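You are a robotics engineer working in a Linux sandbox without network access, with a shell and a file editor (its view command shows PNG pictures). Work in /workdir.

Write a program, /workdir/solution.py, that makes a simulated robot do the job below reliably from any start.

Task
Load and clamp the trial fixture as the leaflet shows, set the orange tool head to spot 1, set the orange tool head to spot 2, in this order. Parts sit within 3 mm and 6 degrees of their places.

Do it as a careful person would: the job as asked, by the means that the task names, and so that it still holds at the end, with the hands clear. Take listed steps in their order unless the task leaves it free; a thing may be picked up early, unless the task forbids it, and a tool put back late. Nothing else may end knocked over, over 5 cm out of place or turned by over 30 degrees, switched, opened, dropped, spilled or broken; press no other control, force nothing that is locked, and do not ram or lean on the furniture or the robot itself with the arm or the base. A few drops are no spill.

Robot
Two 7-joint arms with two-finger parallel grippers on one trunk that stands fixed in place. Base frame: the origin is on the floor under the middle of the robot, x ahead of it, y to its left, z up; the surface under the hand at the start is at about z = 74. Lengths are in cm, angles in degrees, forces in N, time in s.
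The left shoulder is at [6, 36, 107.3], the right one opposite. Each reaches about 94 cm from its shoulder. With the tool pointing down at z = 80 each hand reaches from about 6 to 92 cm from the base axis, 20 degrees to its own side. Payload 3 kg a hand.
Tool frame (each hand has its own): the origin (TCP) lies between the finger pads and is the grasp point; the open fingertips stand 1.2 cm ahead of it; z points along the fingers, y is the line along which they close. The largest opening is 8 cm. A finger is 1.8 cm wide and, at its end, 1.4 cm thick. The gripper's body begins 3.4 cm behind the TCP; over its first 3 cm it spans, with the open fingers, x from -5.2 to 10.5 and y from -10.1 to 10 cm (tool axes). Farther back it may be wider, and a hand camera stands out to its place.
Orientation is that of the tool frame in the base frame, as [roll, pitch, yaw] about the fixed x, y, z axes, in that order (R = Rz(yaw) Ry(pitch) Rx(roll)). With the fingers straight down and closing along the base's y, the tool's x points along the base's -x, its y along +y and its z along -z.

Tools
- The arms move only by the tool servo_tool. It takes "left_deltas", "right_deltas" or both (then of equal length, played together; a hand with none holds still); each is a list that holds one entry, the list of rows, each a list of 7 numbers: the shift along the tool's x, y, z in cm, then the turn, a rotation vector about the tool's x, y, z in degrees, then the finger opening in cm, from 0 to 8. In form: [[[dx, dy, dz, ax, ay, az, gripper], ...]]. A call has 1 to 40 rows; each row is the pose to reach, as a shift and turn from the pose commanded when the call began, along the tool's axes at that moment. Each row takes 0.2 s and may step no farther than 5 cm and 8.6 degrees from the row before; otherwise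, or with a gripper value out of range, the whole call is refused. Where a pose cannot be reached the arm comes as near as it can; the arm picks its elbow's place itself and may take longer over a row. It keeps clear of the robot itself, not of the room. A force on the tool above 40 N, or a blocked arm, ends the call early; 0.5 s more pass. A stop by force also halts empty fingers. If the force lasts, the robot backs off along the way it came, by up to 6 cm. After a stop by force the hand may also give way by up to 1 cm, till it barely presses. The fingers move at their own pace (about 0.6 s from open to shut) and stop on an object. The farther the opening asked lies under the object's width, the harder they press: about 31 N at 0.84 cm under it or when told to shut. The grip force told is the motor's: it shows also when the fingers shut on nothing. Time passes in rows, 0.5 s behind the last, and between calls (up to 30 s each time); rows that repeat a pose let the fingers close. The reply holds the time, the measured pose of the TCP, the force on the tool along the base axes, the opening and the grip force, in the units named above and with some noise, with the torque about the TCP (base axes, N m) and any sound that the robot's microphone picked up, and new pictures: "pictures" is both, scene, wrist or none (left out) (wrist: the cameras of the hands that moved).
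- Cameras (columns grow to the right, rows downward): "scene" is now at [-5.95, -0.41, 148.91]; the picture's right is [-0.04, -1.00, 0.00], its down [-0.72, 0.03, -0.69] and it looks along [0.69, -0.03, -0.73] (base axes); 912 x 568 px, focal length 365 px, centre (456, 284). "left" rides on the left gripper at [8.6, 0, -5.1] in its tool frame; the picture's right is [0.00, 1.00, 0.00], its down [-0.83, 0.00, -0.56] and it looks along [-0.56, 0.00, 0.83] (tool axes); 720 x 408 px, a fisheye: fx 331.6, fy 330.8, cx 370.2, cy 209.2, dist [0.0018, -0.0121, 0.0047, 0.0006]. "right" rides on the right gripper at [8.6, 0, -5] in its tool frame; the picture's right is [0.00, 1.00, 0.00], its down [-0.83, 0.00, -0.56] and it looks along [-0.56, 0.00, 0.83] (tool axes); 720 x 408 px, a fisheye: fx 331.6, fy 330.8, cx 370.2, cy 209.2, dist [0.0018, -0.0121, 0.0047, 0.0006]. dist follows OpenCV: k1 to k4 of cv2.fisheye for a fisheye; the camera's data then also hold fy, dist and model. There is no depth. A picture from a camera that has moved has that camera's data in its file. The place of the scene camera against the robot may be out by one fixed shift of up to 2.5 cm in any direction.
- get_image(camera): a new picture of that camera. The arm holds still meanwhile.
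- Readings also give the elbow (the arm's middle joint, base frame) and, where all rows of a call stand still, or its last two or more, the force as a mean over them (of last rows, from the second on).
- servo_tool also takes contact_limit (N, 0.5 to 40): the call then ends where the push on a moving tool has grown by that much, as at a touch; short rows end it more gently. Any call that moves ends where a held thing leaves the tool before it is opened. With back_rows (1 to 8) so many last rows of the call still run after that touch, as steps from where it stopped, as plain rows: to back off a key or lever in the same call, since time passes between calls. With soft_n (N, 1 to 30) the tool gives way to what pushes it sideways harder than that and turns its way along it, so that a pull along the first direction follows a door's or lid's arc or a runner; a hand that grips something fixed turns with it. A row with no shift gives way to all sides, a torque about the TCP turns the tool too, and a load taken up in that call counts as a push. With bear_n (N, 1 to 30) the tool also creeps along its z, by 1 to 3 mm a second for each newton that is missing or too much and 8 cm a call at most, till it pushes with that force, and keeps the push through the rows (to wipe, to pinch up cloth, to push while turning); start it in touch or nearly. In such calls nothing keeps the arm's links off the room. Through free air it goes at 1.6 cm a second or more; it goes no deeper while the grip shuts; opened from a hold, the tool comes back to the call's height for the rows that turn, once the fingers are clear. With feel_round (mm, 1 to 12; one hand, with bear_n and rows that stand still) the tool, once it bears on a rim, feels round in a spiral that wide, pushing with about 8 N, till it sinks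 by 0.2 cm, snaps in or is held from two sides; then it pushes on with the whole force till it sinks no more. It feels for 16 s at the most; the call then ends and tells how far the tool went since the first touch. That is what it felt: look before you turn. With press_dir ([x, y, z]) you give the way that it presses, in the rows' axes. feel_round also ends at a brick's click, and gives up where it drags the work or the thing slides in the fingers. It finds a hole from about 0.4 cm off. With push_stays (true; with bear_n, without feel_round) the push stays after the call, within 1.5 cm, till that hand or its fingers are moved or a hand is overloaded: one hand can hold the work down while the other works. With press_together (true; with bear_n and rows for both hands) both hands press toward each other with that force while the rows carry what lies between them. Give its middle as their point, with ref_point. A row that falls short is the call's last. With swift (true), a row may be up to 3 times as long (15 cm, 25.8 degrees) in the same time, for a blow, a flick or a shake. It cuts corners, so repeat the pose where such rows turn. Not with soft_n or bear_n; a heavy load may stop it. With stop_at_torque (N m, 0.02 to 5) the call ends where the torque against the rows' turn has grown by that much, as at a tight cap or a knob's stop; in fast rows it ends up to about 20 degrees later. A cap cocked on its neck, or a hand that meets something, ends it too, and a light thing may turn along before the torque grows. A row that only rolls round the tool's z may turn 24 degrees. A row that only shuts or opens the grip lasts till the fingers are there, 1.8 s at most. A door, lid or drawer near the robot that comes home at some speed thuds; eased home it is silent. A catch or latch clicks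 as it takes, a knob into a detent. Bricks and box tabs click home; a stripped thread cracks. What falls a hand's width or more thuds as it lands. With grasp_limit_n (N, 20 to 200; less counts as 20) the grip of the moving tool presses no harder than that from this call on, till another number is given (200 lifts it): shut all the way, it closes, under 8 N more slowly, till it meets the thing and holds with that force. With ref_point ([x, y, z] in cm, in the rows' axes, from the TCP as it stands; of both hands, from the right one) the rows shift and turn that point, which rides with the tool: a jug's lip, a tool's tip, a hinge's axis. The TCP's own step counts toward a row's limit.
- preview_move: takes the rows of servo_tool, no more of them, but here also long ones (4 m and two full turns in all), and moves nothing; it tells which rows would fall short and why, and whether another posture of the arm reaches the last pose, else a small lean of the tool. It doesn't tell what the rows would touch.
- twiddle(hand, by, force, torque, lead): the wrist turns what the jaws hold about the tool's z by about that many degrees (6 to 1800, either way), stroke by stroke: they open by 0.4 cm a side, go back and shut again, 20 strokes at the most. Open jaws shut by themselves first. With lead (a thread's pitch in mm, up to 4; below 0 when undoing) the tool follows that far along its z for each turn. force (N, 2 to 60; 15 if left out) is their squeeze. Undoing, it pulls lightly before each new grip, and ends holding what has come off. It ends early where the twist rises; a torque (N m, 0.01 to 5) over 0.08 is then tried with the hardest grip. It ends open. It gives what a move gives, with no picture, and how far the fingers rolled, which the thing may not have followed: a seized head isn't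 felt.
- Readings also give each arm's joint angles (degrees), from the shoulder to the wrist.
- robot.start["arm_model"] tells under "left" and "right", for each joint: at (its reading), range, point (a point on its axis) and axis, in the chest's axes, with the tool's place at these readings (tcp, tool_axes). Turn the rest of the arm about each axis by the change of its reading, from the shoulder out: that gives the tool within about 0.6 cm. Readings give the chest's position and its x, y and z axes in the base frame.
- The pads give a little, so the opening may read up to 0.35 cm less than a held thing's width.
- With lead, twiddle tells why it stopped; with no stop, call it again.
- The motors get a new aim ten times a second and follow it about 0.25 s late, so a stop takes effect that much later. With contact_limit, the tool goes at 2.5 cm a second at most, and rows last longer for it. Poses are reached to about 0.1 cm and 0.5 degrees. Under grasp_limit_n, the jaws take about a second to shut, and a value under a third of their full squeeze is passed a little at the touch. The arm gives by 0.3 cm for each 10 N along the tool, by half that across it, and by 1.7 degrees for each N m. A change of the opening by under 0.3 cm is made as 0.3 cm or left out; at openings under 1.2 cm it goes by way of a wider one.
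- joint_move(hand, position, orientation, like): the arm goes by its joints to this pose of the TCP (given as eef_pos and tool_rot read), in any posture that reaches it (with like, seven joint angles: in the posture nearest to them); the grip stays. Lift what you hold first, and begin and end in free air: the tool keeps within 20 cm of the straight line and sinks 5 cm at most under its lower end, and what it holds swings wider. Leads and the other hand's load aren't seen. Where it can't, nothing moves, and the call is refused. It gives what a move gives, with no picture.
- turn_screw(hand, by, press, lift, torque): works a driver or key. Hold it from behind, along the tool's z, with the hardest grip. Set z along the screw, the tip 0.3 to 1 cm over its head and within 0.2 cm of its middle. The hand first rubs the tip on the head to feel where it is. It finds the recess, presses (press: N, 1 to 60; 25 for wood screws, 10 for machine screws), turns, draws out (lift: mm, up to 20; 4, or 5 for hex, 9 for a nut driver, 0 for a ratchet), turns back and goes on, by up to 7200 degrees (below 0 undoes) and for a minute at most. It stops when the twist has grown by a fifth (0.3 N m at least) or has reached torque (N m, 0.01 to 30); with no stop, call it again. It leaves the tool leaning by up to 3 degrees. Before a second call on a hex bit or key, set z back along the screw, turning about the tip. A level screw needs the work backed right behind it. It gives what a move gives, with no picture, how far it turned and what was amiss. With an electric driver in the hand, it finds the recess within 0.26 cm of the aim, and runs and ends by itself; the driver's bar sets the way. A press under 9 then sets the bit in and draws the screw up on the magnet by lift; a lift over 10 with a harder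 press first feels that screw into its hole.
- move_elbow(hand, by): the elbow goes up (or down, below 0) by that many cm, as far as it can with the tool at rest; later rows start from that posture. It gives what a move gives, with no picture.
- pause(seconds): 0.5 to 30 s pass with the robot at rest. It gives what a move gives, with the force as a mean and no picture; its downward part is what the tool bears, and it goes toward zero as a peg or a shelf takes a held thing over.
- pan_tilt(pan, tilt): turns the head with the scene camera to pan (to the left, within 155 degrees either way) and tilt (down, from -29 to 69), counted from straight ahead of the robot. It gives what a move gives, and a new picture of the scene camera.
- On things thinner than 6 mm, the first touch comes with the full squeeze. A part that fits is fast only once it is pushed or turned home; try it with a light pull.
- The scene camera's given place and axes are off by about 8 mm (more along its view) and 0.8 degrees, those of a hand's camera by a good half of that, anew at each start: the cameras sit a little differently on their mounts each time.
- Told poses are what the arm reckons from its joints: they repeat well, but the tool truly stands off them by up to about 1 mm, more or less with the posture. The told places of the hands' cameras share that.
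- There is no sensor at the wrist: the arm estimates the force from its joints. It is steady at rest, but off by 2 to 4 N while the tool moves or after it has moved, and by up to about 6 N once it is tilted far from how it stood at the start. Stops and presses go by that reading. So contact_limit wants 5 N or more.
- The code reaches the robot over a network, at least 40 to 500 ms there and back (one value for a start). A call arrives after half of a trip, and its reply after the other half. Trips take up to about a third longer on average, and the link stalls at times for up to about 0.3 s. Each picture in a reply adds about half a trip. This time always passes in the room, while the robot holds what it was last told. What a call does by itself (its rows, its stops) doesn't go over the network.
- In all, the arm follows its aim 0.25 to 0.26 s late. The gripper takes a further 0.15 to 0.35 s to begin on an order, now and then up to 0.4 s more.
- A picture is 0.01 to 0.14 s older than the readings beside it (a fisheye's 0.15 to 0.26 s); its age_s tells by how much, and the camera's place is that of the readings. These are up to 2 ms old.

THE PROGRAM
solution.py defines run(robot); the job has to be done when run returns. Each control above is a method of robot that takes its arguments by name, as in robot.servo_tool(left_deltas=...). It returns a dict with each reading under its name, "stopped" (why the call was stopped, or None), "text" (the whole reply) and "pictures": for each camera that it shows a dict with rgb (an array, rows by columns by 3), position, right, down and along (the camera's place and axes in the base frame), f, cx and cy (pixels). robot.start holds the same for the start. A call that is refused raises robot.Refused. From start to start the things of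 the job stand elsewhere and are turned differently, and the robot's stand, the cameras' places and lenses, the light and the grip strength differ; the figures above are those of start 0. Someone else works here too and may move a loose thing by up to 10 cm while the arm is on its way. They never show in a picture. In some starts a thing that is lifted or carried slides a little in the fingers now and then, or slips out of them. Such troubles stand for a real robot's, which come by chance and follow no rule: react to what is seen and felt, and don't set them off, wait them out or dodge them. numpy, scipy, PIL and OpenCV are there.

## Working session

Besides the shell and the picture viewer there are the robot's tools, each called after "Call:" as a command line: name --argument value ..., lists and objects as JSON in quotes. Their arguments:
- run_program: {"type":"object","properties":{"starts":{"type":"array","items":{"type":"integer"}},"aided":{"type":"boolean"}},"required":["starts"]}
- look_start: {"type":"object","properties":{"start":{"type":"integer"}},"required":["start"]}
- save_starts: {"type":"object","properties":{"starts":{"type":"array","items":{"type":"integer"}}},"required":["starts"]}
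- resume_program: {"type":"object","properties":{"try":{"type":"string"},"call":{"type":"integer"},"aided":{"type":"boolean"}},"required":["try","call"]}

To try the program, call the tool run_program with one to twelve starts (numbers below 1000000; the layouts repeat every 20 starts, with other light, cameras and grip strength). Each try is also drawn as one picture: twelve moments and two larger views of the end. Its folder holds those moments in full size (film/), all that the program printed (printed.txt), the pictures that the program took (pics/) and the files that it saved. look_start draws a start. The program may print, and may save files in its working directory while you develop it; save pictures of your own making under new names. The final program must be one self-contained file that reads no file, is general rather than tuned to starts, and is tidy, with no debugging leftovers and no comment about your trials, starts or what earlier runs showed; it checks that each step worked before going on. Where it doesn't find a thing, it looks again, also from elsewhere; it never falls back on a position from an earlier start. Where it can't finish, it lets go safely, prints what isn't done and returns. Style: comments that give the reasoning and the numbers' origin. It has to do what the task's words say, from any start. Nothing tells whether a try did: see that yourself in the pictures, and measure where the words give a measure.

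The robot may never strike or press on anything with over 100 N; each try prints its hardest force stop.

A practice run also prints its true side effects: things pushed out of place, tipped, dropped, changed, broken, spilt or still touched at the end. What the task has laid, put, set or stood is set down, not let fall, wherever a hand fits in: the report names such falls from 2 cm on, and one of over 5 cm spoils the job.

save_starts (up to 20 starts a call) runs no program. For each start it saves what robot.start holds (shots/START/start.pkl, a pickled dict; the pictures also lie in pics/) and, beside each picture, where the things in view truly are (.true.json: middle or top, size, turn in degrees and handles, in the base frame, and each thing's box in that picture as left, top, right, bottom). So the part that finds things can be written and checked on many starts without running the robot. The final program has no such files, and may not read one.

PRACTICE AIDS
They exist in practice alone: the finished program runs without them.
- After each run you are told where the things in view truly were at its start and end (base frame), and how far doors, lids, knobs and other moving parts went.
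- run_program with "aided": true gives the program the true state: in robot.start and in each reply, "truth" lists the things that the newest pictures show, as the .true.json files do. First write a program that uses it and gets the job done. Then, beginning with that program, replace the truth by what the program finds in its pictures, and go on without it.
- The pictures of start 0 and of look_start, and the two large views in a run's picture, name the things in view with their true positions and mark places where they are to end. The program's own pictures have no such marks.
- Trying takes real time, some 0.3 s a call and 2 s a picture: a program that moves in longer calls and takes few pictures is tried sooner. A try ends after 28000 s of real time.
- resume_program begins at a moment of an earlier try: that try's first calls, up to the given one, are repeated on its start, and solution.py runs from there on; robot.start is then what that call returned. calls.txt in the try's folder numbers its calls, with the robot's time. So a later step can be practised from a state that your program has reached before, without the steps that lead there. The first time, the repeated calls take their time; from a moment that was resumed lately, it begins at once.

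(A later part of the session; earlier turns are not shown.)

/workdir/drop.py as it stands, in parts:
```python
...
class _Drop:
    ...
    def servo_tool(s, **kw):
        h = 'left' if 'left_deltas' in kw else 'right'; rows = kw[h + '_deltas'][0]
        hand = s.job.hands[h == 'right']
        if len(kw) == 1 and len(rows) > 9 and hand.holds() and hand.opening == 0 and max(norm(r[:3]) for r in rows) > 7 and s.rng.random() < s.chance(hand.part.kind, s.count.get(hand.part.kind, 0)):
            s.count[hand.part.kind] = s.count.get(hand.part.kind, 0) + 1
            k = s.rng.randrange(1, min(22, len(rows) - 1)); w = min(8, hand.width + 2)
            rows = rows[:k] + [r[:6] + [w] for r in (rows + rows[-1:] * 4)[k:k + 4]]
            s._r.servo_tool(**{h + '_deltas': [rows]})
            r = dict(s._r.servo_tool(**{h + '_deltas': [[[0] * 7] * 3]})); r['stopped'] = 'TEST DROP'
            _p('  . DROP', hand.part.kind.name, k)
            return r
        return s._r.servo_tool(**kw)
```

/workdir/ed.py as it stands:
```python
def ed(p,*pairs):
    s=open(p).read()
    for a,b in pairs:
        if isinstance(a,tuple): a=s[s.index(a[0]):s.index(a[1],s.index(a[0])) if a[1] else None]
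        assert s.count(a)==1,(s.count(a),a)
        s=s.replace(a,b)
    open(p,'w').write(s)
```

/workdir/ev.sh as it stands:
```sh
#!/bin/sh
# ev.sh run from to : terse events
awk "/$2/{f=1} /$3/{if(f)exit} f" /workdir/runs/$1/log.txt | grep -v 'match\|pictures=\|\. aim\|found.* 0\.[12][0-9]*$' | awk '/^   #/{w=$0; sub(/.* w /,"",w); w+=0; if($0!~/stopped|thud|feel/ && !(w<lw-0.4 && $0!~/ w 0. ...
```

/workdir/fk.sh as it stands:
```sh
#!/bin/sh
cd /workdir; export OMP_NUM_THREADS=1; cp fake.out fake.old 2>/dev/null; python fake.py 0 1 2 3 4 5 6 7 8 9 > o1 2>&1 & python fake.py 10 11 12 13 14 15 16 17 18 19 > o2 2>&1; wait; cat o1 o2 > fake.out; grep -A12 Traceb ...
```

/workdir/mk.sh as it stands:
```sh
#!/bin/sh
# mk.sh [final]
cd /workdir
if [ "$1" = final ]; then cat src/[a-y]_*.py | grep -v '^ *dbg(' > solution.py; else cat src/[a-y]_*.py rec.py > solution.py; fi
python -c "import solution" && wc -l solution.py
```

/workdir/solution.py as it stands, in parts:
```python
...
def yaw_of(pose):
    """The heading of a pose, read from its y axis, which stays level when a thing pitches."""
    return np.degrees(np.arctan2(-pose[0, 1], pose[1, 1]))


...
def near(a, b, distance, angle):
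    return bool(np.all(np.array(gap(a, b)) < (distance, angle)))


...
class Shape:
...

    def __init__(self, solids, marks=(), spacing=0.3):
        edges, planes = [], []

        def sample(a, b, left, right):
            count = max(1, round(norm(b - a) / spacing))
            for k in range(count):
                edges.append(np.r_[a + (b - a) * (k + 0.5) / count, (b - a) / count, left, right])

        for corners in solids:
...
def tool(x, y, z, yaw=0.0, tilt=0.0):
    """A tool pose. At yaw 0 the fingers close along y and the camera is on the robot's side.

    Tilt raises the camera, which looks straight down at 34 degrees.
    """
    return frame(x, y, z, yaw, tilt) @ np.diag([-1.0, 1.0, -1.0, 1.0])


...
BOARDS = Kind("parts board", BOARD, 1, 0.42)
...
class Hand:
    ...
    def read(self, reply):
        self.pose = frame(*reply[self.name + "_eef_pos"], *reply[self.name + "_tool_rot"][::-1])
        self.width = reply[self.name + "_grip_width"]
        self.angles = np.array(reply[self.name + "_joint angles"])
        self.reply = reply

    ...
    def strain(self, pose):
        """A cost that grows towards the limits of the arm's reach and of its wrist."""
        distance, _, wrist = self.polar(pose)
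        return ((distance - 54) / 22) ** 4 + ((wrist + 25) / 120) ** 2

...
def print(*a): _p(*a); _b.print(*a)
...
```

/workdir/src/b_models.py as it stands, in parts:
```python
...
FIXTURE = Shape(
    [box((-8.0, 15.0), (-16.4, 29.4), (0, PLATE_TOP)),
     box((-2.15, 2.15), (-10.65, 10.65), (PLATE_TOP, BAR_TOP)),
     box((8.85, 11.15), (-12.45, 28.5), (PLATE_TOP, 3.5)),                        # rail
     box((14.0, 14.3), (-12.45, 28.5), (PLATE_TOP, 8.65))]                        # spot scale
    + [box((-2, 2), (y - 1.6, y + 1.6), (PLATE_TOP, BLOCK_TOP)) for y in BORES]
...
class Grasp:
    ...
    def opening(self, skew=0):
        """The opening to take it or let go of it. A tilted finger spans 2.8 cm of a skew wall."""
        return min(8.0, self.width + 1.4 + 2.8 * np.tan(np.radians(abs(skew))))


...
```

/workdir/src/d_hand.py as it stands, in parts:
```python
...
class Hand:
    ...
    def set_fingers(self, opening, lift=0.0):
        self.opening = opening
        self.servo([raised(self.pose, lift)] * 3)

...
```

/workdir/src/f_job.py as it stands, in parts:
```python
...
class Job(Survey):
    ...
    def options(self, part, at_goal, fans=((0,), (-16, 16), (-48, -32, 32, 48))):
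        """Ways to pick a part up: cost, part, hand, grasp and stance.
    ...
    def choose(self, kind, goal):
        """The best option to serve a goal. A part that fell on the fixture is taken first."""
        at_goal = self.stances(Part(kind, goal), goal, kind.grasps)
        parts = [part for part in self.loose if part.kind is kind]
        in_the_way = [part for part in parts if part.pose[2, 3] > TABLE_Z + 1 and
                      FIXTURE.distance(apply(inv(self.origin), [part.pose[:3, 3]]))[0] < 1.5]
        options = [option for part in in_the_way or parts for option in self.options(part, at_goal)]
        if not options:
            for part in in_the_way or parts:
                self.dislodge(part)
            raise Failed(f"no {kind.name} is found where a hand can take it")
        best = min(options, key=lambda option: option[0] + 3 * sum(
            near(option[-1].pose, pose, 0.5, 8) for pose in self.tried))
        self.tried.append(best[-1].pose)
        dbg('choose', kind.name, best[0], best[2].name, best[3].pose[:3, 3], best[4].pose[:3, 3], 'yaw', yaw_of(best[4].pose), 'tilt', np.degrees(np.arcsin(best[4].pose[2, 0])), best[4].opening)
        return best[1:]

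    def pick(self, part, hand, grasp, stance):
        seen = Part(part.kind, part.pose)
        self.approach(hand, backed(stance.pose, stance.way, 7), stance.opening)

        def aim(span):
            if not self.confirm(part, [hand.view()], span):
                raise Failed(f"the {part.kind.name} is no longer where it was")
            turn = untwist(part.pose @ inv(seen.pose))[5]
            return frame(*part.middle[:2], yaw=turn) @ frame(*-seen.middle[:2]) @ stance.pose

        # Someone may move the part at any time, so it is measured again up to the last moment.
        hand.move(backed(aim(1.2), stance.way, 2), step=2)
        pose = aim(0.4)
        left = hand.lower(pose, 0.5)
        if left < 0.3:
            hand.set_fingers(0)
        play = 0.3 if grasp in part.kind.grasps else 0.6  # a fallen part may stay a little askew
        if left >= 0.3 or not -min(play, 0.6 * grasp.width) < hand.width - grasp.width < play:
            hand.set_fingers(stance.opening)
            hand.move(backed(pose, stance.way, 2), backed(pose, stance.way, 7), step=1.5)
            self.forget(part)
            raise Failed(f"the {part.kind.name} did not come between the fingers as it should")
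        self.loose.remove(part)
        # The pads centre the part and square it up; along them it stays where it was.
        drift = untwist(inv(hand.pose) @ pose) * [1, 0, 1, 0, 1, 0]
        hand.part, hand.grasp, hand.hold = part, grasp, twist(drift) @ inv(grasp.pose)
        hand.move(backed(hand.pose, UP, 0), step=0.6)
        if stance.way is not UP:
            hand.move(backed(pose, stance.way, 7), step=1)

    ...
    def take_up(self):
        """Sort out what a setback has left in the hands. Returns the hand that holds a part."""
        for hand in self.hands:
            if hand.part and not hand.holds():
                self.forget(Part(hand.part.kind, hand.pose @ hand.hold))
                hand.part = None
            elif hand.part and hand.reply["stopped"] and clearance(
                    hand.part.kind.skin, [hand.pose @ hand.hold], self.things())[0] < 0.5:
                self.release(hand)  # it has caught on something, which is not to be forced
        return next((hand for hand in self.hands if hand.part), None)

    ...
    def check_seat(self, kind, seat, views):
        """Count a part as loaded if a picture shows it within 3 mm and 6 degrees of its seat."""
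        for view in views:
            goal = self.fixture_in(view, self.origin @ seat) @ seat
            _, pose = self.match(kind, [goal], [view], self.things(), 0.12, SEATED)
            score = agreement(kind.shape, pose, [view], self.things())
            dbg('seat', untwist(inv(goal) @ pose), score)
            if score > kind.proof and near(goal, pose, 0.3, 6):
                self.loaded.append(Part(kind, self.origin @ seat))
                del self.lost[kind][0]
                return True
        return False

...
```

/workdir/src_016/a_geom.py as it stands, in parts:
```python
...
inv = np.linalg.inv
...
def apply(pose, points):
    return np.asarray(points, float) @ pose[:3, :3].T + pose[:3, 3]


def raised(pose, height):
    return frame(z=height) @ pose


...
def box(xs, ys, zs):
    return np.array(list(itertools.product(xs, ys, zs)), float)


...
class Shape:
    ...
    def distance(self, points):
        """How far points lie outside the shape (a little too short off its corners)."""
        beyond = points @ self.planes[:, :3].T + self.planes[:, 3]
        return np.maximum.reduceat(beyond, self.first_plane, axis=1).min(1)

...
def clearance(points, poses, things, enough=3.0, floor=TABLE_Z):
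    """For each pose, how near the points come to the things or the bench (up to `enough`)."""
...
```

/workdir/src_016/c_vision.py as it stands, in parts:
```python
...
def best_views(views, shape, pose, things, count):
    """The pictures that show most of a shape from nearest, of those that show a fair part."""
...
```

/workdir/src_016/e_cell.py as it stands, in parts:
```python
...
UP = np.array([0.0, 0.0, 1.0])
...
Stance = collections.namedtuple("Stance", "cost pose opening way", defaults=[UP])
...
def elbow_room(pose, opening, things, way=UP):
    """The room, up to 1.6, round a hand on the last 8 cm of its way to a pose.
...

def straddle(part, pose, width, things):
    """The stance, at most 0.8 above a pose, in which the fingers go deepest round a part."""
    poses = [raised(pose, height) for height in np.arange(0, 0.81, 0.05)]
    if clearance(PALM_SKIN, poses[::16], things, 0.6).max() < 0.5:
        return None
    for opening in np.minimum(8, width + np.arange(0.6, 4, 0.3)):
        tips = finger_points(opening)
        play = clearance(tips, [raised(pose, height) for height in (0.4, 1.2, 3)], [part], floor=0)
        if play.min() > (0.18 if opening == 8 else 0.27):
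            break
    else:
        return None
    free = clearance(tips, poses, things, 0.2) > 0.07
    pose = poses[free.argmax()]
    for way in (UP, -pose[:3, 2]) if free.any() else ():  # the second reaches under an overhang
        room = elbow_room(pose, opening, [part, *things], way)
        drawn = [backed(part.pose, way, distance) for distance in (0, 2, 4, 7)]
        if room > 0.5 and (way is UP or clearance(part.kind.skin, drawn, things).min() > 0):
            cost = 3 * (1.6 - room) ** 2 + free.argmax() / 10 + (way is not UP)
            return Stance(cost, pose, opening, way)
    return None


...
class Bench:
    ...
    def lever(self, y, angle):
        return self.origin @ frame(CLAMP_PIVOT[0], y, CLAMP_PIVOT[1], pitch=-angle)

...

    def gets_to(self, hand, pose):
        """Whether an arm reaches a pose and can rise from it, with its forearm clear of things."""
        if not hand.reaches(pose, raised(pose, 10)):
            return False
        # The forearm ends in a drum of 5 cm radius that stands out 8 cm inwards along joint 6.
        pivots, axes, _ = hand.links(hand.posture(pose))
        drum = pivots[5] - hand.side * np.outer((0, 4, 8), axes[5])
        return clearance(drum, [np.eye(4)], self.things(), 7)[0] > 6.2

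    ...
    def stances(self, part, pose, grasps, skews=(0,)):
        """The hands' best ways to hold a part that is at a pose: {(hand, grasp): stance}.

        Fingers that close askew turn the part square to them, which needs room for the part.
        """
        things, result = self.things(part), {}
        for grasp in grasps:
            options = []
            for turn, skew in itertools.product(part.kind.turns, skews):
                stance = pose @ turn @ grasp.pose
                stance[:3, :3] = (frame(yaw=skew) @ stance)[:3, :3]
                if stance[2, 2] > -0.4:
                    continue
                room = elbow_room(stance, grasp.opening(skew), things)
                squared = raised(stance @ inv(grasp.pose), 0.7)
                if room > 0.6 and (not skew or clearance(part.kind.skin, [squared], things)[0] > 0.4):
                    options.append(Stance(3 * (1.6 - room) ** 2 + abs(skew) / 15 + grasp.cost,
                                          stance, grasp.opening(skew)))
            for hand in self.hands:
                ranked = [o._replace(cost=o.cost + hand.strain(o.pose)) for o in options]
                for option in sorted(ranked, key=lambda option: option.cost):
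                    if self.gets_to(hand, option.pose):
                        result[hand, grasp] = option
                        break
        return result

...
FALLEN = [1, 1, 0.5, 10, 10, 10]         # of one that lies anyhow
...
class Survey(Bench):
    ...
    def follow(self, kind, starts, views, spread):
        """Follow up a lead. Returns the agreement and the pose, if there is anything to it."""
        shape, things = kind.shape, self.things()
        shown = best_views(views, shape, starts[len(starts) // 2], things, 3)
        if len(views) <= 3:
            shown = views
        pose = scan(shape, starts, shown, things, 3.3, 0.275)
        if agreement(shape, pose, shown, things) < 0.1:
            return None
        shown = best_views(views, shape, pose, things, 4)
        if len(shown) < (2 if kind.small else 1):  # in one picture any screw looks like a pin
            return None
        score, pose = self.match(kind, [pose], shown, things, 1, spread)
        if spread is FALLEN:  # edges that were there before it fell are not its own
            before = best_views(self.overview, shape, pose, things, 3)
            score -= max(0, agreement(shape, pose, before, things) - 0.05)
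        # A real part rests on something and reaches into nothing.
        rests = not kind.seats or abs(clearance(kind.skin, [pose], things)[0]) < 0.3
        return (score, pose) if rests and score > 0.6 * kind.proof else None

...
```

View /workdir/runs/020_start147/film.png

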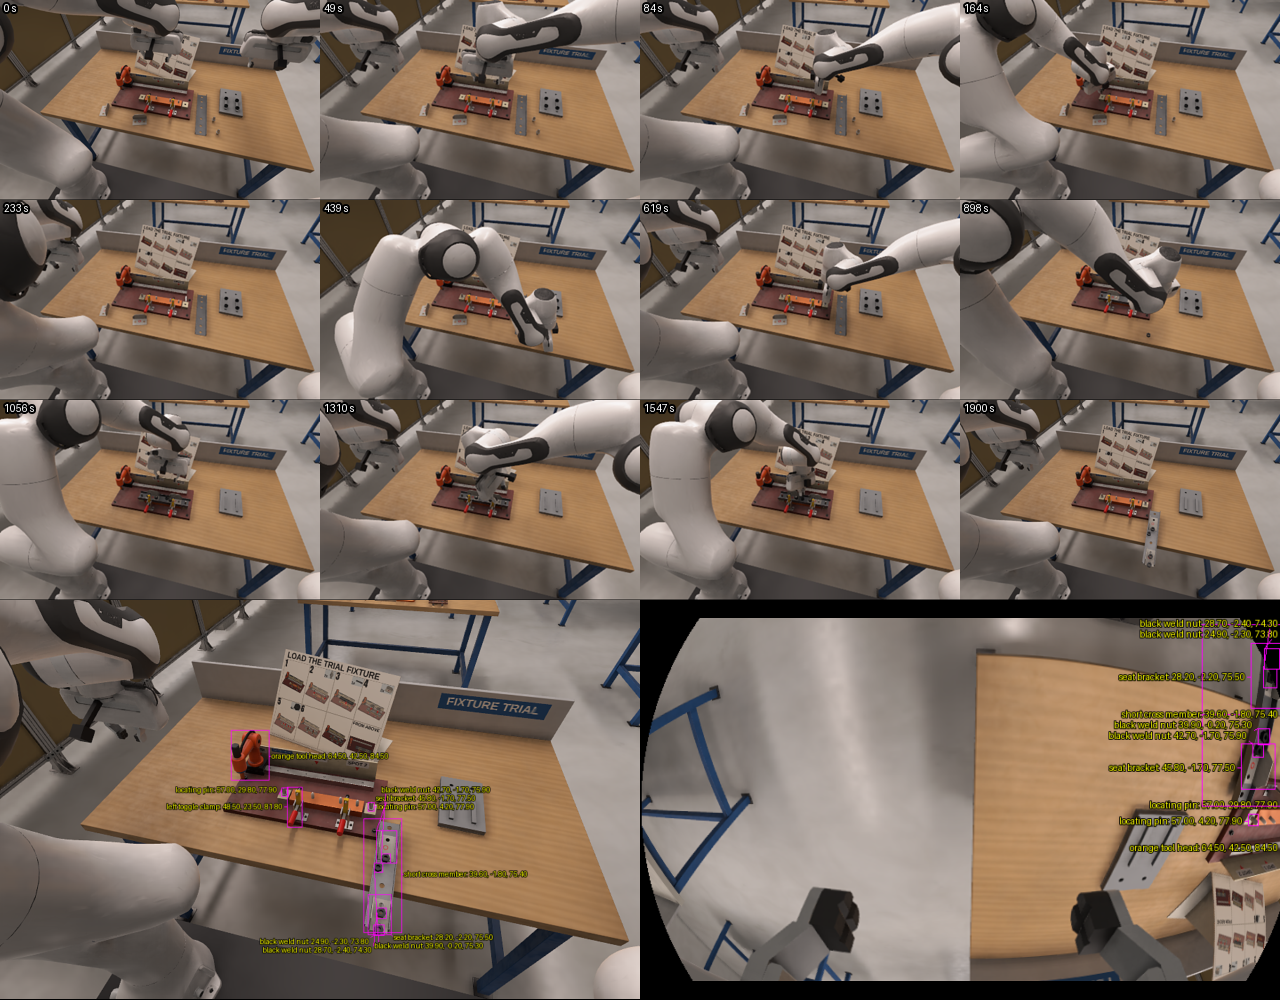

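```bash
cd /workdir && ./ev.sh 020_start149 'DROP loc' 'choose cross' | grep -v '\. hold\|\. left\|\. seat' | head -70; grep -B6 -A3 'passed its limit' runs/020_start149/log.txt | grep -v match | cut -c1-170
```

```text
 . DROP pin 21
load pin 1: TEST DROP
 . found pin [67.69 17.66 77.8 ] 0.0 0.0 0.58
 . choose pin 0.96 left [0. 0. 3.6] [67.69 17.66 79.25] yaw -30.0 tilt -0.0 2.55
 # 62 174.7 l [67.67,17.71,79.27] [179.7,-0.4,149.8] w 1.07 f [-1.8,0.7,0.2] 
 # 64 178.5 l [67.12,17.89,89.0] [179.7,-0.1,141.7] w 0.0 f [-0.2,-0.7,0.5] row 9 the held thing left the tool thud
load pin 1: row 9 the held thing left the tool
 . found pin [68.67 24.51 76.54] 170.12 101.4 0.46
 . found pin [68.64 24.54 76.55] 170.21 101.63 0.5
 . drag left [69.3 24.08 79.38] [ 0.55 0.43 -0.72] [-8.4 0. 0. ] -98.91
 # 79 245.2 l [69.37,24.04,79.31] [154.6,-37.1,76.0] w 0.0 f [-1.0,0.4,-1.6]  row 13 TOUCH
load pin 1: no locating pin is found where a hand can take it
 . found pin [66.25 22.47 76.53] 160.04 100.02 0.4
 . choose pin 205.99 left [-0.97 0.26 0.23] [67.77 21.81 77.85] yaw -4.0 tilt 0.0 2.76
 # 101 343.8 l [67.63,21.75,77.83] [160.1,0.1,176.0] w 0.85 f [1.0,2.7,-1.0] 
 . aside 104.7 [64.29 45.82 76.4 ] -33.96 104.9 41
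 . found pin [63.25 47.07 74.87] 141.47 100.94 0.46
 . choose pin 5.4 right [0. 0. 3.79] [ 74.49 -21.39 77.8 ] yaw 30.0 tilt 15.0 2.55
 # 128 475.3 r [74.51,-21.41,77.88] [179.7,-14.7,-149.5] w 1.07 f [-0.3,0.4,-0.7] 
 # 134 492.2 r [62.08,19.82,81.36] [-179.9,-15.0,14.8] w 1.07 f [-1.3,-0.6,0.1]  row 7 TOUCH
 # 135 497.8 r [61.94,19.71,79.7] [-179.2,-15.7,14.7] w 1.07 f [0.0,2.1,-1.0] bear_n=10 feel_round=3 row 3 it sank and bears again,or is hel
 . choose pin 104.23 left [-0.98 -0. 3.56] [62.03 48.05 75.57] yaw -39.0 tilt -30.0 2.35
 # 146 523.4 l [62.05,48.08,75.55] [-180.0,30.2,140.6] w 1.04 f [-1.5,-1.3,1.3] 
 . aside 1.88 [ 63.38 -15.81 77.59] -150.0 2.74 1
 # 148 531.6 l [62.64,23.01,98.11] [-179.8,-8.5,97.6] w 0.0 f [-1.5,0.7,0.2] row 23 the held thing left the tool thud
load pin 2: row 23 the held thing left the tool
 . found pin [59.26 35.28 76.59] 95.32 103.47 0.46
 . found pin [59.27 35.33 76.57] 95.11 102.79 0.44
load pin 2: no locating pin is found where a hand can take it
 . found pin [59.28 35.36 76.54] 95.24 101.23 0.41
 . found pin [76.61 4.38 77.81] -0.0 0.0 0.4
 . choose pin 107.29 left [-0. 0. 4.05] [76.51 4.38 79.69] yaw -90.0 tilt -0.0 2.65
 # 284 1046.7 l [76.12,4.3,79.52] [162.0,-0.5,90.0] w 0.96 f [-2.8,0.7,4.4] row 1 the force on the tool passed its limit at 40 N 
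 . aside 1.02 [ 57.04 -16.01 78.03] -0.0 0.47 1
 # 286 1052.0 l [76.12,4.26,79.67] [164.5,-0.7,90.0] w 0.89 f [6.1,-0.6,0.2] row 4 the force on the tool passed its limit at 45 N 
load pin 2: row 4 the force on the tool passed its limit at 45 N 
 . found pin [63.68 17.67 78.84] -89.87 95.21 0.32
 . found pin [63.57 -6.39 79.13] 86.46 126.15 0.34
 . found pin [59.27 35.35 76.55] 94.95 102.1 0.47
 . found pin [59.09 35.48 76.54] 98.7 97.16 0.3
 . choose pin 103.48 left [-0.55 0. 3.68] [58.85 37.05 76.89] yaw -81.0 tilt -30.0 2.35
 # 396 1497.9 l [58.84,37.14,84.98] [-180.0,30.0,99.1] w 2.37 f [-2.3,-0.5,2.2] 
 # 401 1505.1 l [59.13,37.28,76.9] [179.8,30.1,93.9] w 1.04 f [-2.8,-2.3,1.9] 
 . aside 1.89 [ 63.48 -15.75 77.74] -150.0 0.06 1
 # 405 1521.5 l [63.56,-15.79,78.05] [-179.1,-67.1,29.0] w 1.04 f [-2.1,0.1,-0.7]  row 9 TOUCH
 . found pin [ 64.07 -15.32 76.16] -0.0 0.0 0.65
 . choose pin 0.14 right [0. 0. 3.6] [ 64.07 -15.32 77.61] yaw 45.0 tilt -0.0 2.55
 # 421 1567.0 r [64.08,-15.34,77.59] [-179.8,0.0,-135.2] w 1.07 f [-0.4,0.6,-0.1] 
   # 280 1040.8 l [76.37, 4.28, 87.82] [159.8, 0.1, 89.8] w 2.7 f [-0.5, 1.0, 0.5] j [12, 46, 16, 85, -34, 35, -43] pictures=wrist  
   # 281 1042.5 l [76.58, 4.12, 82.77] [159.9, 0.0, 89.8] w 2.7 f [-0.9, 0.6, 1.0] j [14, 52, 14, 82, -35, 32, -42]  
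   # 282 1043.3 l [76.57, 4.11, 82.78] [159.9, 0.1, 89.8] w 2.7 f [-0.9, 0.5, 1.0] j [14, 52, 14, 83, -35, 32, -42] pictures=wrist  
   # 283 1045.6 l [76.6, 4.36, 79.66] [160.4, 0.1, 90.3] w 2.7 f [-1.2, -1.2, 1.5] j [14, 56, 13, 81, -36, 30, -41] contact_limit=6  
   # 284 1046.7 l [76.12, 4.3, 79.52] [162.0, -0.5, 90.0] w 0.96 f [-2.8, 0.7, 4.4] j [14, 55, 14, 81, -35, 32, -42] stopped in row 1 (left hand): the force on the tool p
   # 285 1048.1 l [76.11, 4.26, 79.65] [162.7, -0.7, 90.0] w 0.96 f [8.4, -4.8, -12.2] j [14, 55, 14, 80, -34, 33, -43]  
  . aside 1.02 [ 57.04 -16.01  78.03] -0.0 0.47 1
   # 286 1052.0 l [76.12, 4.26, 79.67] [164.5, -0.7, 90.0] w 0.89 f [6.1, -0.6, 0.2] j [13, 56, 15, 79, -33, 36, -45] stopped in row 4 (left hand): the force on the tool 
load locating pin 2: stopped in row 4 (left hand): the force on the tool passed its limit at 45 N (the readings are from after the stop); the commanded pose is now the me
   # 287 1053.2 l [76.0, 4.28, 79.97] [163.3, -0.8, 90.0] w 2.59 f [-1.9, -0.4, 0.7] j [14, 55, 14, 80, -34, 34, -43]  
   # 288 1055.2 l [76.01, 4.25, 85.79] [163.3, -0.9, 90.0] w 2.59 f [-2.3, 1.5, 0.8] j [12, 49, 16, 82, -32, 38, -45]  
   # 289 1060.1 l [71.89, 10.19, 94.96] [-179.9, -20.0, 176.1] w 7.99 f [-0.7, 0.8, 1.1] j [15, 53, 9, 54, -1, 93, 18]  
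```

```bash
cd /workdir && cat > te.py <<'E'
from ed import ed
ed('src/e_cell.py',
('''def straddle(part, pose, width, things):''','''def closes_freely(pose, width, opening, things):
    """Whether the pads catch none of the things as they close from `opening` to `width`."""
    stroke = np.arange(width / 2, opening / 2, 0.2)  # finer than the thinnest wall
    points = box((-0.9, 0, 0.9), np.r_[stroke, -stroke], (1.0, 0.3, -0.4))
    return clearance(points, [raised(pose, 0.2)], things, 0.5)[0] > 0


def straddle(part, pose, width, things):'''),
('''    for way in (UP, -pose[:3, 2]) if free.any() else ():  # the second reaches under an overhang
''','''    if not free.any() or not closes_freely(pose, width, opening, things):
        return None
    for way in (UP, -pose[:3, 2]):  # the second reaches under an overhang
'''),
(('                room = elbow_room(stance, grasp.opening(skew), things)','            for hand in self.hands:\n                ranked'),
'''                opening = grasp.opening(skew)
                room = elbow_room(stance, opening, things)
                squared = raised(stance @ inv(grasp.pose), 0.7)
                if (room > 0.6 and closes_freely(stance, grasp.width, opening, things)
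                        and (not skew or clearance(part.kind.skin, [squared], things)[0] > 0.4)):
                    cost = 3 * (1.6 - room) ** 2 + abs(skew) / 15 + grasp.cost
                    options.append(Stance(cost, stance, opening))
'''),
('''    def gets_to(self, hand, pose):''','''    def on_fixture(self, pose):
        point = apply(inv(self.origin), [pose[:3, 3]])
        return point[0, 2] > 1 and FIXTURE.distance(point)[0] < 1.5

    def gets_to(self, hand, pose):'''),
('''        if spread is FALLEN:  # edges that were there before it fell are not its own
            before = best_views(self.overview, shape, pose, things, 3)
''','''        if spread is FALLEN or kind.small and self.on_fixture(pose):
            # It has fallen there, so the edges that were there at first are not its own.
            before = best_views(self.overview or views, shape, pose, things, 3)
'''))
ed('src/f_job.py',
(('        in_the_way = [part','        options = [option for part'),'''        parts = [part for part in parts if self.on_fixture(part.pose)] or parts
'''),
('[option for part in in_the_way or parts for','[option for part in parts for'),
('for part in in_the_way or parts:','for part in parts:'),
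(('        play = 0.3 if grasp in','            hand.set_fingers(stance.opening)'),
'''        # The pads give a little. A fallen part may stay askew, and so seem wider than it is.
        under, over = (0.3, 0.15) if grasp in part.kind.grasps else (0.6, 0.6)
        fits = -min(under, 0.6 * grasp.width) < hand.width - grasp.width < over
        if left >= 0.3 or hand.reply["stopped"] or not fits:
'''))
E
python te.py && ./mk.sh && ./fk.sh; echo; diff <(cut -d' ' -f3- fake.old) <(cut -d' ' -f3- fake.out) | sed 's/c[0-9]* r[0-9]* p[0-9]* ([^)]*)//' | cut -c3- | sort | uniq -u | cut -c1-250; grep -h -A8 '\. choose' runs/0{09,16,17,19,20}_*/log.txt | awk '/choose/{k=$3$4; c=$5; n=0} /contact_limit/{n=1; next} n==1{w=$0; sub(/.* w /,"",w); if(c<100) print k, w+0; n=0}' | sort | uniq -c | awk '{printf "%s %s x%s; ", $2,$3,$1}'
```

```text
1797 solution.py
0 c131 (0.83, 0; 1 c130 (0.82, 0; 2 c135 (0.82, 0; 3 c131 (0.83, 0; 4 c146 (0.82, 1; 5 c132 (0.82, 0; 6 c158 (0.82, 2; 7 c131 (0.82, 0; 8 c132 (0.83, 0; 9 c130 (0.82, 0; 10 c133 (0.83, 0; 11 c130 (0.38, 0; 12 c146 (0.83, 1; 13 c130 (0.83, 0; 14 c146 (0.83, 1; 15 c132 (0.83, 0; 16 c131 (0.83, 0; 17 c131 (0.83, 0; 18 c132 (0.83, 0; 19 c133 (0.83, 0; 
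-
20c1,20
crossmember 0 x5; crossmember 0.23 x1; crossmember 0.24 x5; crossmember 5.58 x1; crossmember 5.59 x4; locatingpin 0 x23; locatingpin 1.07 x1; locatingpin 1.08 x6; locatingpin 1.1 x5; locatingpin 1.11 x2; locatingpin 1.12 x1; seatbracket 0 x19; seatbracket 0.2 x1; seatbracket 0.22 x11; seatbracket 0.23 x7; seatbracket 0.24 x1; weldnut 0 x38; weldnut 1.81 x1; weldnut 1.82 x9; weldnut 1.83 x3; weldnut 1.84 x14; weldnut 1.85 x22; weldnut 1.86 x8; 
```

```bash
cd /workdir && ./mk.sh final && awk 'length>100{print FILENAME": "FNR": "$0}' solution.py; python -m pyflakes solution.py 2>&1 | head; python - <<'E'
import ast,re,collections
s=open('/workdir/solution.py').read(); t=ast.parse(s)
names=collections.Counter(re.findall(r'[A-Za-z_]\w*',re.sub(r'#.*','',s)))
for n in ast.walk(t):
    if isinstance(n,(ast.FunctionDef,ast.ClassDef)) and names[n.name]<2: print('unused',n.name)
    if isinstance(n,ast.Name) and isinstance(n.ctx,ast.Store) and names[n.id]<2: print('unused',n.id)
    if isinstance(n,ast.Attribute) and isinstance(n.ctx,ast.Store) and not any(isinstance(m,ast.Attribute) and m.attr==n.attr and isinstance(m.ctx,ast.Load) for m in ast.walk(t)): print('unused attr',n.attr)
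    if isinstance(n,ast.FunctionDef):
        st={m.id for m in ast.walk(n) if isinstance(m,ast.Name) and isinstance(m.ctx,ast.Store)}|{a.arg for a in n.args.args}
        ld={m.id for m in ast.walk(n) if isinstance(m,ast.Name) and isinstance(m.ctx,ast.Load)}
        if st-ld-{'_','self'}: print(n.name,st-ld-{'_','self'})
print([n.name for n in ast.walk(t) if isinstance(n,(ast.FunctionDef,ast.ClassDef)) and not ast.get_docstring(n) and n.name!='__init__'])
E
grep -n -i 'trial\|debug\|earlier\|start [0-9]' solution.py
```

```text
1747 solution.py
solution.py: 969:                     if cost < least and (not aside or clearance(points, across, things).min() > 0.2):
solution.py: 1074:                             result[hand, grasp] = stance._replace(cost=cost + hand.strain(stance.pose))
solution.py: 1224:                    for board in self.loose if board.kind is BOARDS for x in (-6, 0) for y in (-3, 3)]
solution.py: 1369:             score, part = lies if lies[0] > stands[0] + 0.05 else stands  # freedom alone gains a bit
solution.py: 1509:         part.pose = slid if scores[1] > scores[0] + 0.08 else same  # more freedom always gains a bit
solution.py: 1682:         arc = [tool(*apply(self.lever(y, angle), [0, 0, 6.8]), yaw_of(self.origin), 25 - 0.3 * angle)
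python3.13: No module named pyflakes
['frame', 'untwist', 'apply', 'raised', 'near', 'box', 'circle', 'Thing', 'fingers', 'finger_points', 'Part', 'camera_pose', 'run', 'middle', 'project', 'sees', 'chroma', 'model', 'read', 'servo', 'set_fingers', 'holds', 'lever', 'on_fixture', 'park', 'missing', 'forget', 'collect', 'prepare', 'pick', 'hand_for', 'let_go', 'sample', 'misses', 'model', 'adjust', 'merit', 'aim', 'steps', 'model']
1:"""Load and clamp the trial fixture, then set its tool head to spot 1 and to spot 2.
```

```bash
cd /workdir && cat > te.py <<'E'
from ed import ed
ed('src/e_cell.py',
('''                    if cost < least and (not aside or clearance(points, across, things).min() > 0.2):
''','''                    if cost < least and (not aside
                                         or clearance(points, across, things).min() > 0.2):
'''),
('''                            result[hand, grasp] = stance._replace(cost=cost + hand.strain(stance.pose))
''','''                            strain = hand.strain(stance.pose)
                            result[hand, grasp] = stance._replace(cost=cost + strain)
'''),
('''                   for board in self.loose if board.kind is BOARDS for x in (-6, 0) for y in (-3, 3)]
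''','''                   for board in self.loose if board.kind is BOARDS
                   for x in (-6, 0) for y in (-3, 3)]
'''),
('''stands  # freedom alone gains a bit''','''stands  # freedom gains a bit'''))
ed('src/f_job.py',
('same  # more freedom always gains a bit','same  # freedom gains a bit'),
('''        arc = [tool(*apply(self.lever(y, angle), [0, 0, 6.8]), yaw_of(self.origin), 25 - 0.3 * angle)
''','''        yaw = yaw_of(self.origin)
        arc = [tool(*apply(self.lever(y, angle), [0, 0, 6.8]), yaw, 25 - 0.3 * angle)
'''),
('''"""Count a part as loaded if a picture shows it within 3 mm and 6 degrees of its seat."""''',
'''"""Count a part as loaded if a picture shows it safely within 3 mm and 6 degrees."""'''),
('near(goal, pose, 0.3, 6)','near(goal, pose, 0.25, 4.5)'))
E
python te.py; grep -h '\. seat \[' runs/0{16,17,19,20}_*/log.txt | tr -d '[]' | awk '$9>0.45{d=sqrt($3^2+$4^2+$5^2); a=sqrt($6^2+$7^2+$8^2); printf "%.2f %.1f\n", d,a}' > o3; wc -l o3; sort -n o3 | tail -6 | tr '\n' ';'; sort -n -k2 o3 | tail -6| tr '\n' ';'
sed -i 's/lambda kind, n: .*/lambda kind, n: (n < {PINS: 0, MEMBERS: 0, BRACKETS: 1, NUTS: 0}[kind]) * 0.7))/' exp3.py; sed -i 's/k = s.rng.randrange(1, min(22/k = s.rng.randrange(3, min(22/' drop.py; ./mk.sh && cat drop.py exp3.py >> solution.py && python -c "import solution"; tail -8 solution.py
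```

```text
123 o3
0.14 0.1;0.14 0.2;0.14 0.3;0.14 0.3;0.15 0.2;0.18 0.3;0.02 0.9;0.04 0.9;0.04 1.0;0.02 1.2;0.02 1.2;0.04 5.1;1801 solution.py
        return s._r.servo_tool(**kw)
_init = Job.__init__
def _init2(s, robot): robot.job = s; _init(s, robot)
Job.__init__ = _init2
def run(robot):
    global _log
    _log = open('log.txt', 'w')
    _run(_Drop(_Rec(robot), lambda kind, n: (n < {PINS: 0, MEMBERS: 0, BRACKETS: 1, NUTS: 0}[kind]) * 0.7))
```

Call:
run_program --starts '[160,162,165,168,173,177]'

```text
start 160: the program ran to its end; ended at 827 s after 222 calls; force stops 0; side effects: none; picture: runs/021_start160/film.png
truly, at the start (base frame, cm): locating pin middle [55.5, -11.3, 76.1], turned 45.0 degrees; seat bracket middle [70.3, 47.2, 76.0], turned 104.0 degrees; locating pin middle [44.0, -9.3, 76.1], turned -70.0 degrees; seat bracket middle [47.1, 29.3, 76.0], turned 127.0 degrees; short cross member middle [59.1, -18.7, 74.8], turned 3.0 degrees; black weld nut middle [56.2, -31.3, 77.1], turned -75.0 degrees; black weld nut middle [57.7, -37.1, 77.1], turned -58.0 degrees; black weld nut middle [61.9, -29.7, 77.1], turned -41.0 degrees; black weld nut middle [63.5, -35.5, 77.1], turned -24.0 degrees; orange tool head middle [69.5, 32.5, 84.5], slid to 0.0 (shut 0.0, open 34.5); left toggle clamp middle [53.5, 13.5, 81.8], turned to 85.0 degrees (shut 0.0, open 85.0); right toggle clamp middle [53.5, 0.5, 81.8], turned to 85.0 degrees (shut 0.0, open 85.0); grey parts board middle [62.7, -32.6, 75.3], turned -75.0 degrees
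truly, at the end (base frame, cm): locating pin middle [62.0, -5.8, 77.9], turned 75.0 degrees; seat bracket middle [66.3, 4.7, 78.1], turned 152.0 degrees; locating pin middle [62.0, 19.8, 77.9], turned -117.0 degrees; seat bracket middle [62.1, 13.6, 80.2], turned -90.0 degrees; short cross member middle [61.9, 6.9, 78.8], turned 90.0 degrees; black weld nut middle [56.2, -31.3, 77.1], turned -75.0 degrees; black weld nut middle [57.7, -37.1, 77.1], turned -58.0 degrees; black weld nut middle [61.9, -29.7, 77.1], turned -41.0 degrees; black weld nut middle [63.5, -35.5, 77.1], turned -24.0 degrees; orange tool head middle [69.5, 32.5, 84.5], slid to -0.0 (shut 0.0, open 34.5); grey parts board middle [62.7, -32.6, 75.3], turned -75.0 degrees
truly, parts that move: orange tool head slides from 0 (shut) to 345 (open) mm: 0 at the start, 0 to 0 on the way, -0 at the end; left toggle clamp turns from 0 (shut) to 85 (open) degrees: 85 at the start, 85 to 85 on the way, 85 at the end; right toggle clamp turns from 0 (shut) to 85 (open) degrees: 85 at the start, 85 to 85 on the way, 85 at the end
load seat bracket 1: TEST DROP
load seat bracket 2: no seat bracket is found where a hand can take it
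load seat bracket 2: no seat bracket is found where a hand can take it
load seat bracket 2: no seat bracket is found where a hand can take it
load seat bracket 2: no seat bracket is found where a hand can take it
load seat bracket 2: the left arm fell short of its goal
load seat bracket 2: no seat bracket is found where a hand can take it
Not done: load seat bracket 2, load weld nut 1, load weld nut 2, load weld nut 3, load weld nut 4, shut clamp 1, shut clamp 2, set the tool head to spot 1, set the tool head to spot 2

start 162: the program ran to its end; ended at 664 s after 247 calls; force stops 0; side effects: none; picture: runs/021_start162/film.png
truly, at the start (base frame, cm): locating pin middle [41.5, 6.0, 76.1], turned 79.0 degrees; seat bracket middle [39.2, 49.7, 76.0], turned -49.0 degrees; locating pin middle [36.0, -9.3, 76.1], turned -123.0 degrees; seat bracket middle [37.7, 13.9, 76.0], turned 123.0 degrees; short cross member middle [50.9, -0.4, 74.8], turned -1.0 degrees; black weld nut middle [39.0, -12.7, 77.1], turned -83.0 degrees; black weld nut middle [39.7, -18.6, 77.1], turned -66.0 degrees; black weld nut middle [45.0, -12.0, 77.1], turned -49.0 degrees; black weld nut middle [45.6, -17.9, 77.1], turned -32.0 degrees; orange tool head middle [59.5, 47.5, 84.5], slid to 0.0 (shut 0.0, open 34.5); left toggle clamp middle [43.5, 28.5, 81.8], turned to 85.0 degrees (shut 0.0, open 85.0); right toggle clamp middle [43.5, 15.5, 81.8], turned to 85.0 degrees (shut 0.0, open 85.0); grey parts board middle [45.3, -15.0, 75.3], turned -83.0 degrees; leaflet middle [85.8, 18.3, 87.3], turned -105.0 degrees
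truly, at the end (base frame, cm): locating pin middle [52.0, 9.2, 77.9], turned 124.0 degrees; seat bracket middle [52.0, 28.6, 80.2], turned -90.0 degrees; locating pin middle [52.0, 34.8, 77.9], turned 35.0 degrees; seat bracket middle [52.1, 15.5, 80.2], turned -90.0 degrees; short cross member middle [51.9, 22.1, 78.8], turned 90.0 degrees; black weld nut middle [52.0, 26.1, 79.0], turned -30.0 degrees; black weld nut middle [52.1, 17.9, 79.0], turned 30.0 degrees; black weld nut middle [52.0, 30.9, 79.0], turned 30.0 degrees; black weld nut middle [52.1, 13.1, 79.0], turned 31.0 degrees; orange tool head middle [59.5, 15.5, 84.5], slid to 31.96 (shut 0.0, open 34.5); left toggle clamp middle [47.1, 28.5, 83.3], turned to 0.0 degrees (shut 0.0, open 85.0)
truly, parts that move: orange tool head slides from 0 (shut) to 345 (open) mm: 0 at the start, 0 to 319.6 on the way, 319.6 at the end; left toggle clamp turns from 0 (shut) to 85 (open) degrees: 85 at the start, 0 to 85 on the way, 0 at the end; right toggle clamp turns from 0 (shut) to 85 (open) degrees: 85 at the start, 0.2 to 85 on the way, 0.2 at the end
load locating pin 2: stopped in row 9 (right hand): the held thing left the tool; the commanded pose is now the measured one
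load locating pin 2: the locating pin is no longer where it was
load seat bracket 1: TEST DROP
The job is done.

start 165: the program ran to its end; ended at 1049 s after 301 calls; force stops 0; side effects: none; picture: runs/021_start165/film.png
truly, at the start (base frame, cm): locating pin middle [37.9, -10.1, 76.1], turned -28.0 degrees; seat bracket middle [36.7, 44.3, 76.0], turned 33.0 degrees; locating pin middle [53.1, -29.5, 76.1], turned -155.0 degrees; seat bracket middle [38.7, 57.3, 76.0], turned -131.0 degrees; short cross member middle [48.3, 0.3, 74.8], turned -10.0 degrees; black weld nut middle [46.6, -10.9, 77.1], turned -92.0 degrees; black weld nut middle [46.4, -16.9, 77.1], turned -75.0 degrees; black weld nut middle [52.5, -11.1, 77.1], turned -58.0 degrees; black weld nut middle [52.4, -17.1, 77.1], turned -41.0 degrees; orange tool head middle [59.5, 47.5, 84.5], slid to 0.0 (shut 0.0, open 34.5); grey parts board middle [52.5, -14.1, 75.3], turned -92.0 degrees; right toggle clamp middle [43.5, 15.5, 81.8], turned to 85.0 degrees (shut 0.0, open 85.0); left toggle clamp middle [43.5, 28.5, 81.8], turned to 85.0 degrees (shut 0.0, open 85.0)
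truly, at the end (base frame, cm): locating pin middle [52.0, 34.8, 77.9], turned 140.0 degrees; seat bracket middle [52.0, 28.6, 80.2], turned -90.0 degrees; locating pin middle [52.0, 9.2, 77.9], turned -99.0 degrees; seat bracket middle [52.1, 15.4, 80.2], turned -90.0 degrees; short cross member middle [51.9, 22.1, 78.8], turned 90.0 degrees; black weld nut middle [52.0, 30.8, 79.0], turned -90.0 degrees; black weld nut middle [52.0, 17.9, 79.0], turned 30.0 degrees; black weld nut middle [52.1, 26.1, 79.0], turned -30.0 degrees; black weld nut middle [52.1, 13.1, 79.0], turned -90.0 degrees; orange tool head middle [59.5, 15.5, 84.5], slid to 32.01 (shut 0.0, open 34.5); left toggle clamp middle [47.1, 28.5, 83.3], turned to -0.0 degrees (shut 0.0, open 85.0)
truly, parts that move: orange tool head slides from 0 (shut) to 345 (open) mm: 0 at the start, 0 to 320.1 on the way, 320.1 at the end; right toggle clamp turns from 0 (shut) to 85 (open) degrees: 85 at the start, -0 to 85 on the way, -0 at the end; left toggle clamp turns from 0 (shut) to 85 (open) degrees: 85 at the start, -0 to 85 on the way, -0 at the end
load seat bracket 1: TEST DROP
load seat bracket 1: stopped in row 7 (left hand): the held thing left the tool; the commanded pose is now the measured one
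load seat bracket 2: the seat bracket is no longer where it was
load weld nut 2: stopped in row 7 (left hand): the held thing left the tool; the commanded pose is now the measured one
The job is done.

start 168: the program ran to its end; ended at 579 s after 223 calls; force stops 0; side effects: none; picture: runs/021_start168/film.png
truly, at the start (base frame, cm): locating pin middle [45.7, 5.2, 76.1], turned -61.0 degrees; seat bracket middle [53.7, 49.1, 76.0], turned -26.0 degrees; locating pin middle [46.9, -37.3, 76.1], turned -22.0 degrees; seat bracket middle [45.8, 29.4, 76.0], turned -74.0 degrees; short cross member middle [64.4, -9.7, 74.8], turned -173.0 degrees; black weld nut middle [55.1, -22.6, 77.1], turned -91.0 degrees; black weld nut middle [55.0, -28.6, 77.1], turned -74.0 degrees; black weld nut middle [61.1, -22.7, 77.1], turned -57.0 degrees; black weld nut middle [61.0, -28.7, 77.1], turned -40.0 degrees; orange tool head middle [69.5, 37.5, 84.5], slid to 0.0 (shut 0.0, open 34.5); left toggle clamp middle [53.5, 18.5, 81.8], turned to 85.0 degrees (shut 0.0, open 85.0); right toggle clamp middle [53.5, 5.5, 81.8], turned to 85.0 degrees (shut 0.0, open 85.0); grey parts board middle [61.1, -25.7, 75.3], turned -91.0 degrees
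truly, at the end (base frame, cm): locating pin middle [62.0, 24.8, 77.9], turned 166.0 degrees; seat bracket middle [62.1, 5.5, 80.2], turned -90.0 degrees; locating pin middle [62.0, -0.8, 77.9], turned 36.0 degrees; seat bracket middle [62.1, 18.5, 80.2], turned -90.0 degrees; short cross member middle [61.9, 11.9, 78.8], turned -90.0 degrees; black weld nut middle [62.0, 20.8, 79.0], turned -30.0 degrees; black weld nut middle [62.0, 3.0, 79.0], turned -90.0 degrees; black weld nut middle [62.0, 7.9, 79.0], turned -90.0 degrees; black weld nut middle [62.1, 16.1, 79.0], turned -30.0 degrees; orange tool head middle [69.5, 5.5, 84.5], slid to 31.99 (shut 0.0, open 34.5)
truly, parts that move: orange tool head slides from 0 (shut) to 345 (open) mm: 0 at the start, 0 to 319.9 on the way, 319.9 at the end; left toggle clamp turns from 0 (shut) to 85 (open) degrees: 85 at the start, 0.1 to 85 on the way, 0.1 at the end; right toggle clamp turns from 0 (shut) to 85 (open) degrees: 85 at the start, 0.2 to 85 on the way, 0.2 at the end
load seat bracket 1: TEST DROP
The job is done.

start 173: the program ran to its end; ended at 1379 s after 366 calls; force stops 0; side effects: none; picture: runs/021_start173/film.png
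truly, at the start (base frame, cm): locating pin middle [75.6, -16.2, 76.1], turned -58.0 degrees; seat bracket middle [60.1, 58.3, 76.0], turned 46.0 degrees; locating pin middle [45.4, -6.7, 76.1], turned -160.0 degrees; seat bracket middle [41.8, 23.0, 76.0], turned -129.0 degrees; short cross member middle [64.2, -4.4, 74.8], turned -168.0 degrees; black weld nut middle [50.2, -17.3, 77.1], turned -85.0 degrees; black weld nut middle [50.8, -23.3, 77.1], turned -68.0 degrees; black weld nut middle [56.2, -16.8, 77.1], turned -51.0 degrees; black weld nut middle [56.7, -22.7, 77.1], turned -34.0 degrees; orange tool head middle [64.5, 42.5, 84.5], slid to 0.0 (shut 0.0, open 34.5); left toggle clamp middle [48.5, 23.5, 81.8], turned to 85.0 degrees (shut 0.0, open 85.0); right toggle clamp middle [48.5, 10.5, 81.8], turned to 85.0 degrees (shut 0.0, open 85.0); grey parts board middle [56.5, -19.8, 75.3], turned -85.0 degrees
truly, at the end (base frame, cm): locating pin middle [57.0, 4.2, 77.9], turned -13.0 degrees; seat bracket middle [57.1, 10.4, 80.2], turned -90.0 degrees; locating pin middle [57.0, 29.8, 77.9], turned 6.0 degrees; seat bracket middle [57.1, 23.5, 80.2], turned -90.0 degrees; short cross member middle [57.1, 16.9, 78.8], turned -90.0 degrees; black weld nut middle [57.0, 25.8, 79.0], turned -90.0 degrees; black weld nut middle [57.0, 8.1, 79.0], turned -90.0 degrees; black weld nut middle [57.0, 21.1, 79.0], turned 30.0 degrees; black weld nut middle [57.0, 12.9, 79.0], turned -30.0 degrees; orange tool head middle [64.5, 10.5, 84.5], slid to 31.97 (shut 0.0, open 34.5); left toggle clamp middle [52.1, 23.5, 83.3], turned to -0.0 degrees (shut 0.0, open 85.0)
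truly, parts that move: orange tool head slides from 0 (shut) to 345 (open) mm: 0 at the start, 0 to 319.8 on the way, 319.7 at the end; left toggle clamp turns from 0 (shut) to 85 (open) degrees: 85 at the start, -0 to 85 on the way, -0 at the end; right toggle clamp turns from 0 (shut) to 85 (open) degrees: 85 at the start, -0 to 85 on the way, -0 at the end
load seat bracket 1: TEST DROP
load seat bracket 1: no seat bracket is found where a hand can take it
load seat bracket 1: the seat bracket is no longer where it was
load seat bracket 1: the seat bracket is no longer where it was
load seat bracket 1: the seat bracket is no longer where it was
load seat bracket 2: the seat bracket is no longer where it was
load seat bracket 2: the seat bracket is no longer where it was
The job is done.

start 177: the program ran to its end; ended at 985 s after 281 calls; force stops 0; side effects: none; picture: runs/021_start177/film.png
truly, at the start (base frame, cm): locating pin middle [44.0, -28.5, 76.1], turned -46.0 degrees; seat bracket middle [47.0, 34.2, 76.0], turned -157.0 degrees; locating pin middle [80.6, -18.5, 76.1], turned -145.0 degrees; seat bracket middle [60.1, 51.4, 76.0], turned -85.0 degrees; short cross member middle [68.1, -8.7, 74.8], turned -175.0 degrees; black weld nut middle [54.0, -22.5, 77.1], turned -90.0 degrees; black weld nut middle [54.0, -28.5, 77.1], turned -73.0 degrees; black weld nut middle [60.0, -22.5, 77.1], turned -56.0 degrees; black weld nut middle [60.0, -28.5, 77.1], turned -39.0 degrees; orange tool head middle [69.5, 37.5, 84.5], slid to 0.0 (shut 0.0, open 34.5); left toggle clamp middle [53.5, 18.5, 81.8], turned to 85.0 degrees (shut 0.0, open 85.0); right toggle clamp middle [53.5, 5.5, 81.8], turned to 85.0 degrees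 (shut 0.0, open 85.0); grey parts board middle [60.0, -25.5, 75.3], turned -90.0 degrees
truly, at the end (base frame, cm): locating pin middle [62.0, 24.8, 77.9], turned -76.0 degrees; seat bracket middle [62.1, 18.6, 80.2], turned -90.0 degrees; locating pin middle [62.0, -0.8, 77.9], turned -101.0 degrees; seat bracket middle [62.1, 5.4, 80.2], turned -90.0 degrees; short cross member middle [62.0, 12.0, 78.8], turned -90.0 degrees; black weld nut middle [62.0, 20.9, 79.0], turned -90.0 degrees; black weld nut middle [62.0, 3.1, 79.0], turned -90.0 degrees; black weld nut middle [61.9, 7.9, 79.0], turned -90.0 degrees; black weld nut middle [62.0, 16.1, 79.0], turned -30.0 degrees; orange tool head middle [69.5, 5.5, 84.5], slid to 31.96 (shut 0.0, open 34.5)
truly, parts that move: orange tool head slides from 0 (shut) to 345 (open) mm: 0 at the start, 0 to 319.7 on the way, 319.6 at the end; left toggle clamp turns from 0 (shut) to 85 (open) degrees: 85 at the start, 0.2 to 85 on the way, 0.2 at the end; right toggle clamp turns from 0 (shut) to 85 (open) degrees: 85 at the start, -0 to 85 on the way, -0 at the end
load seat bracket 1: TEST DROP
load seat bracket 1: the seat bracket is no longer where it was
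The job is done.
```

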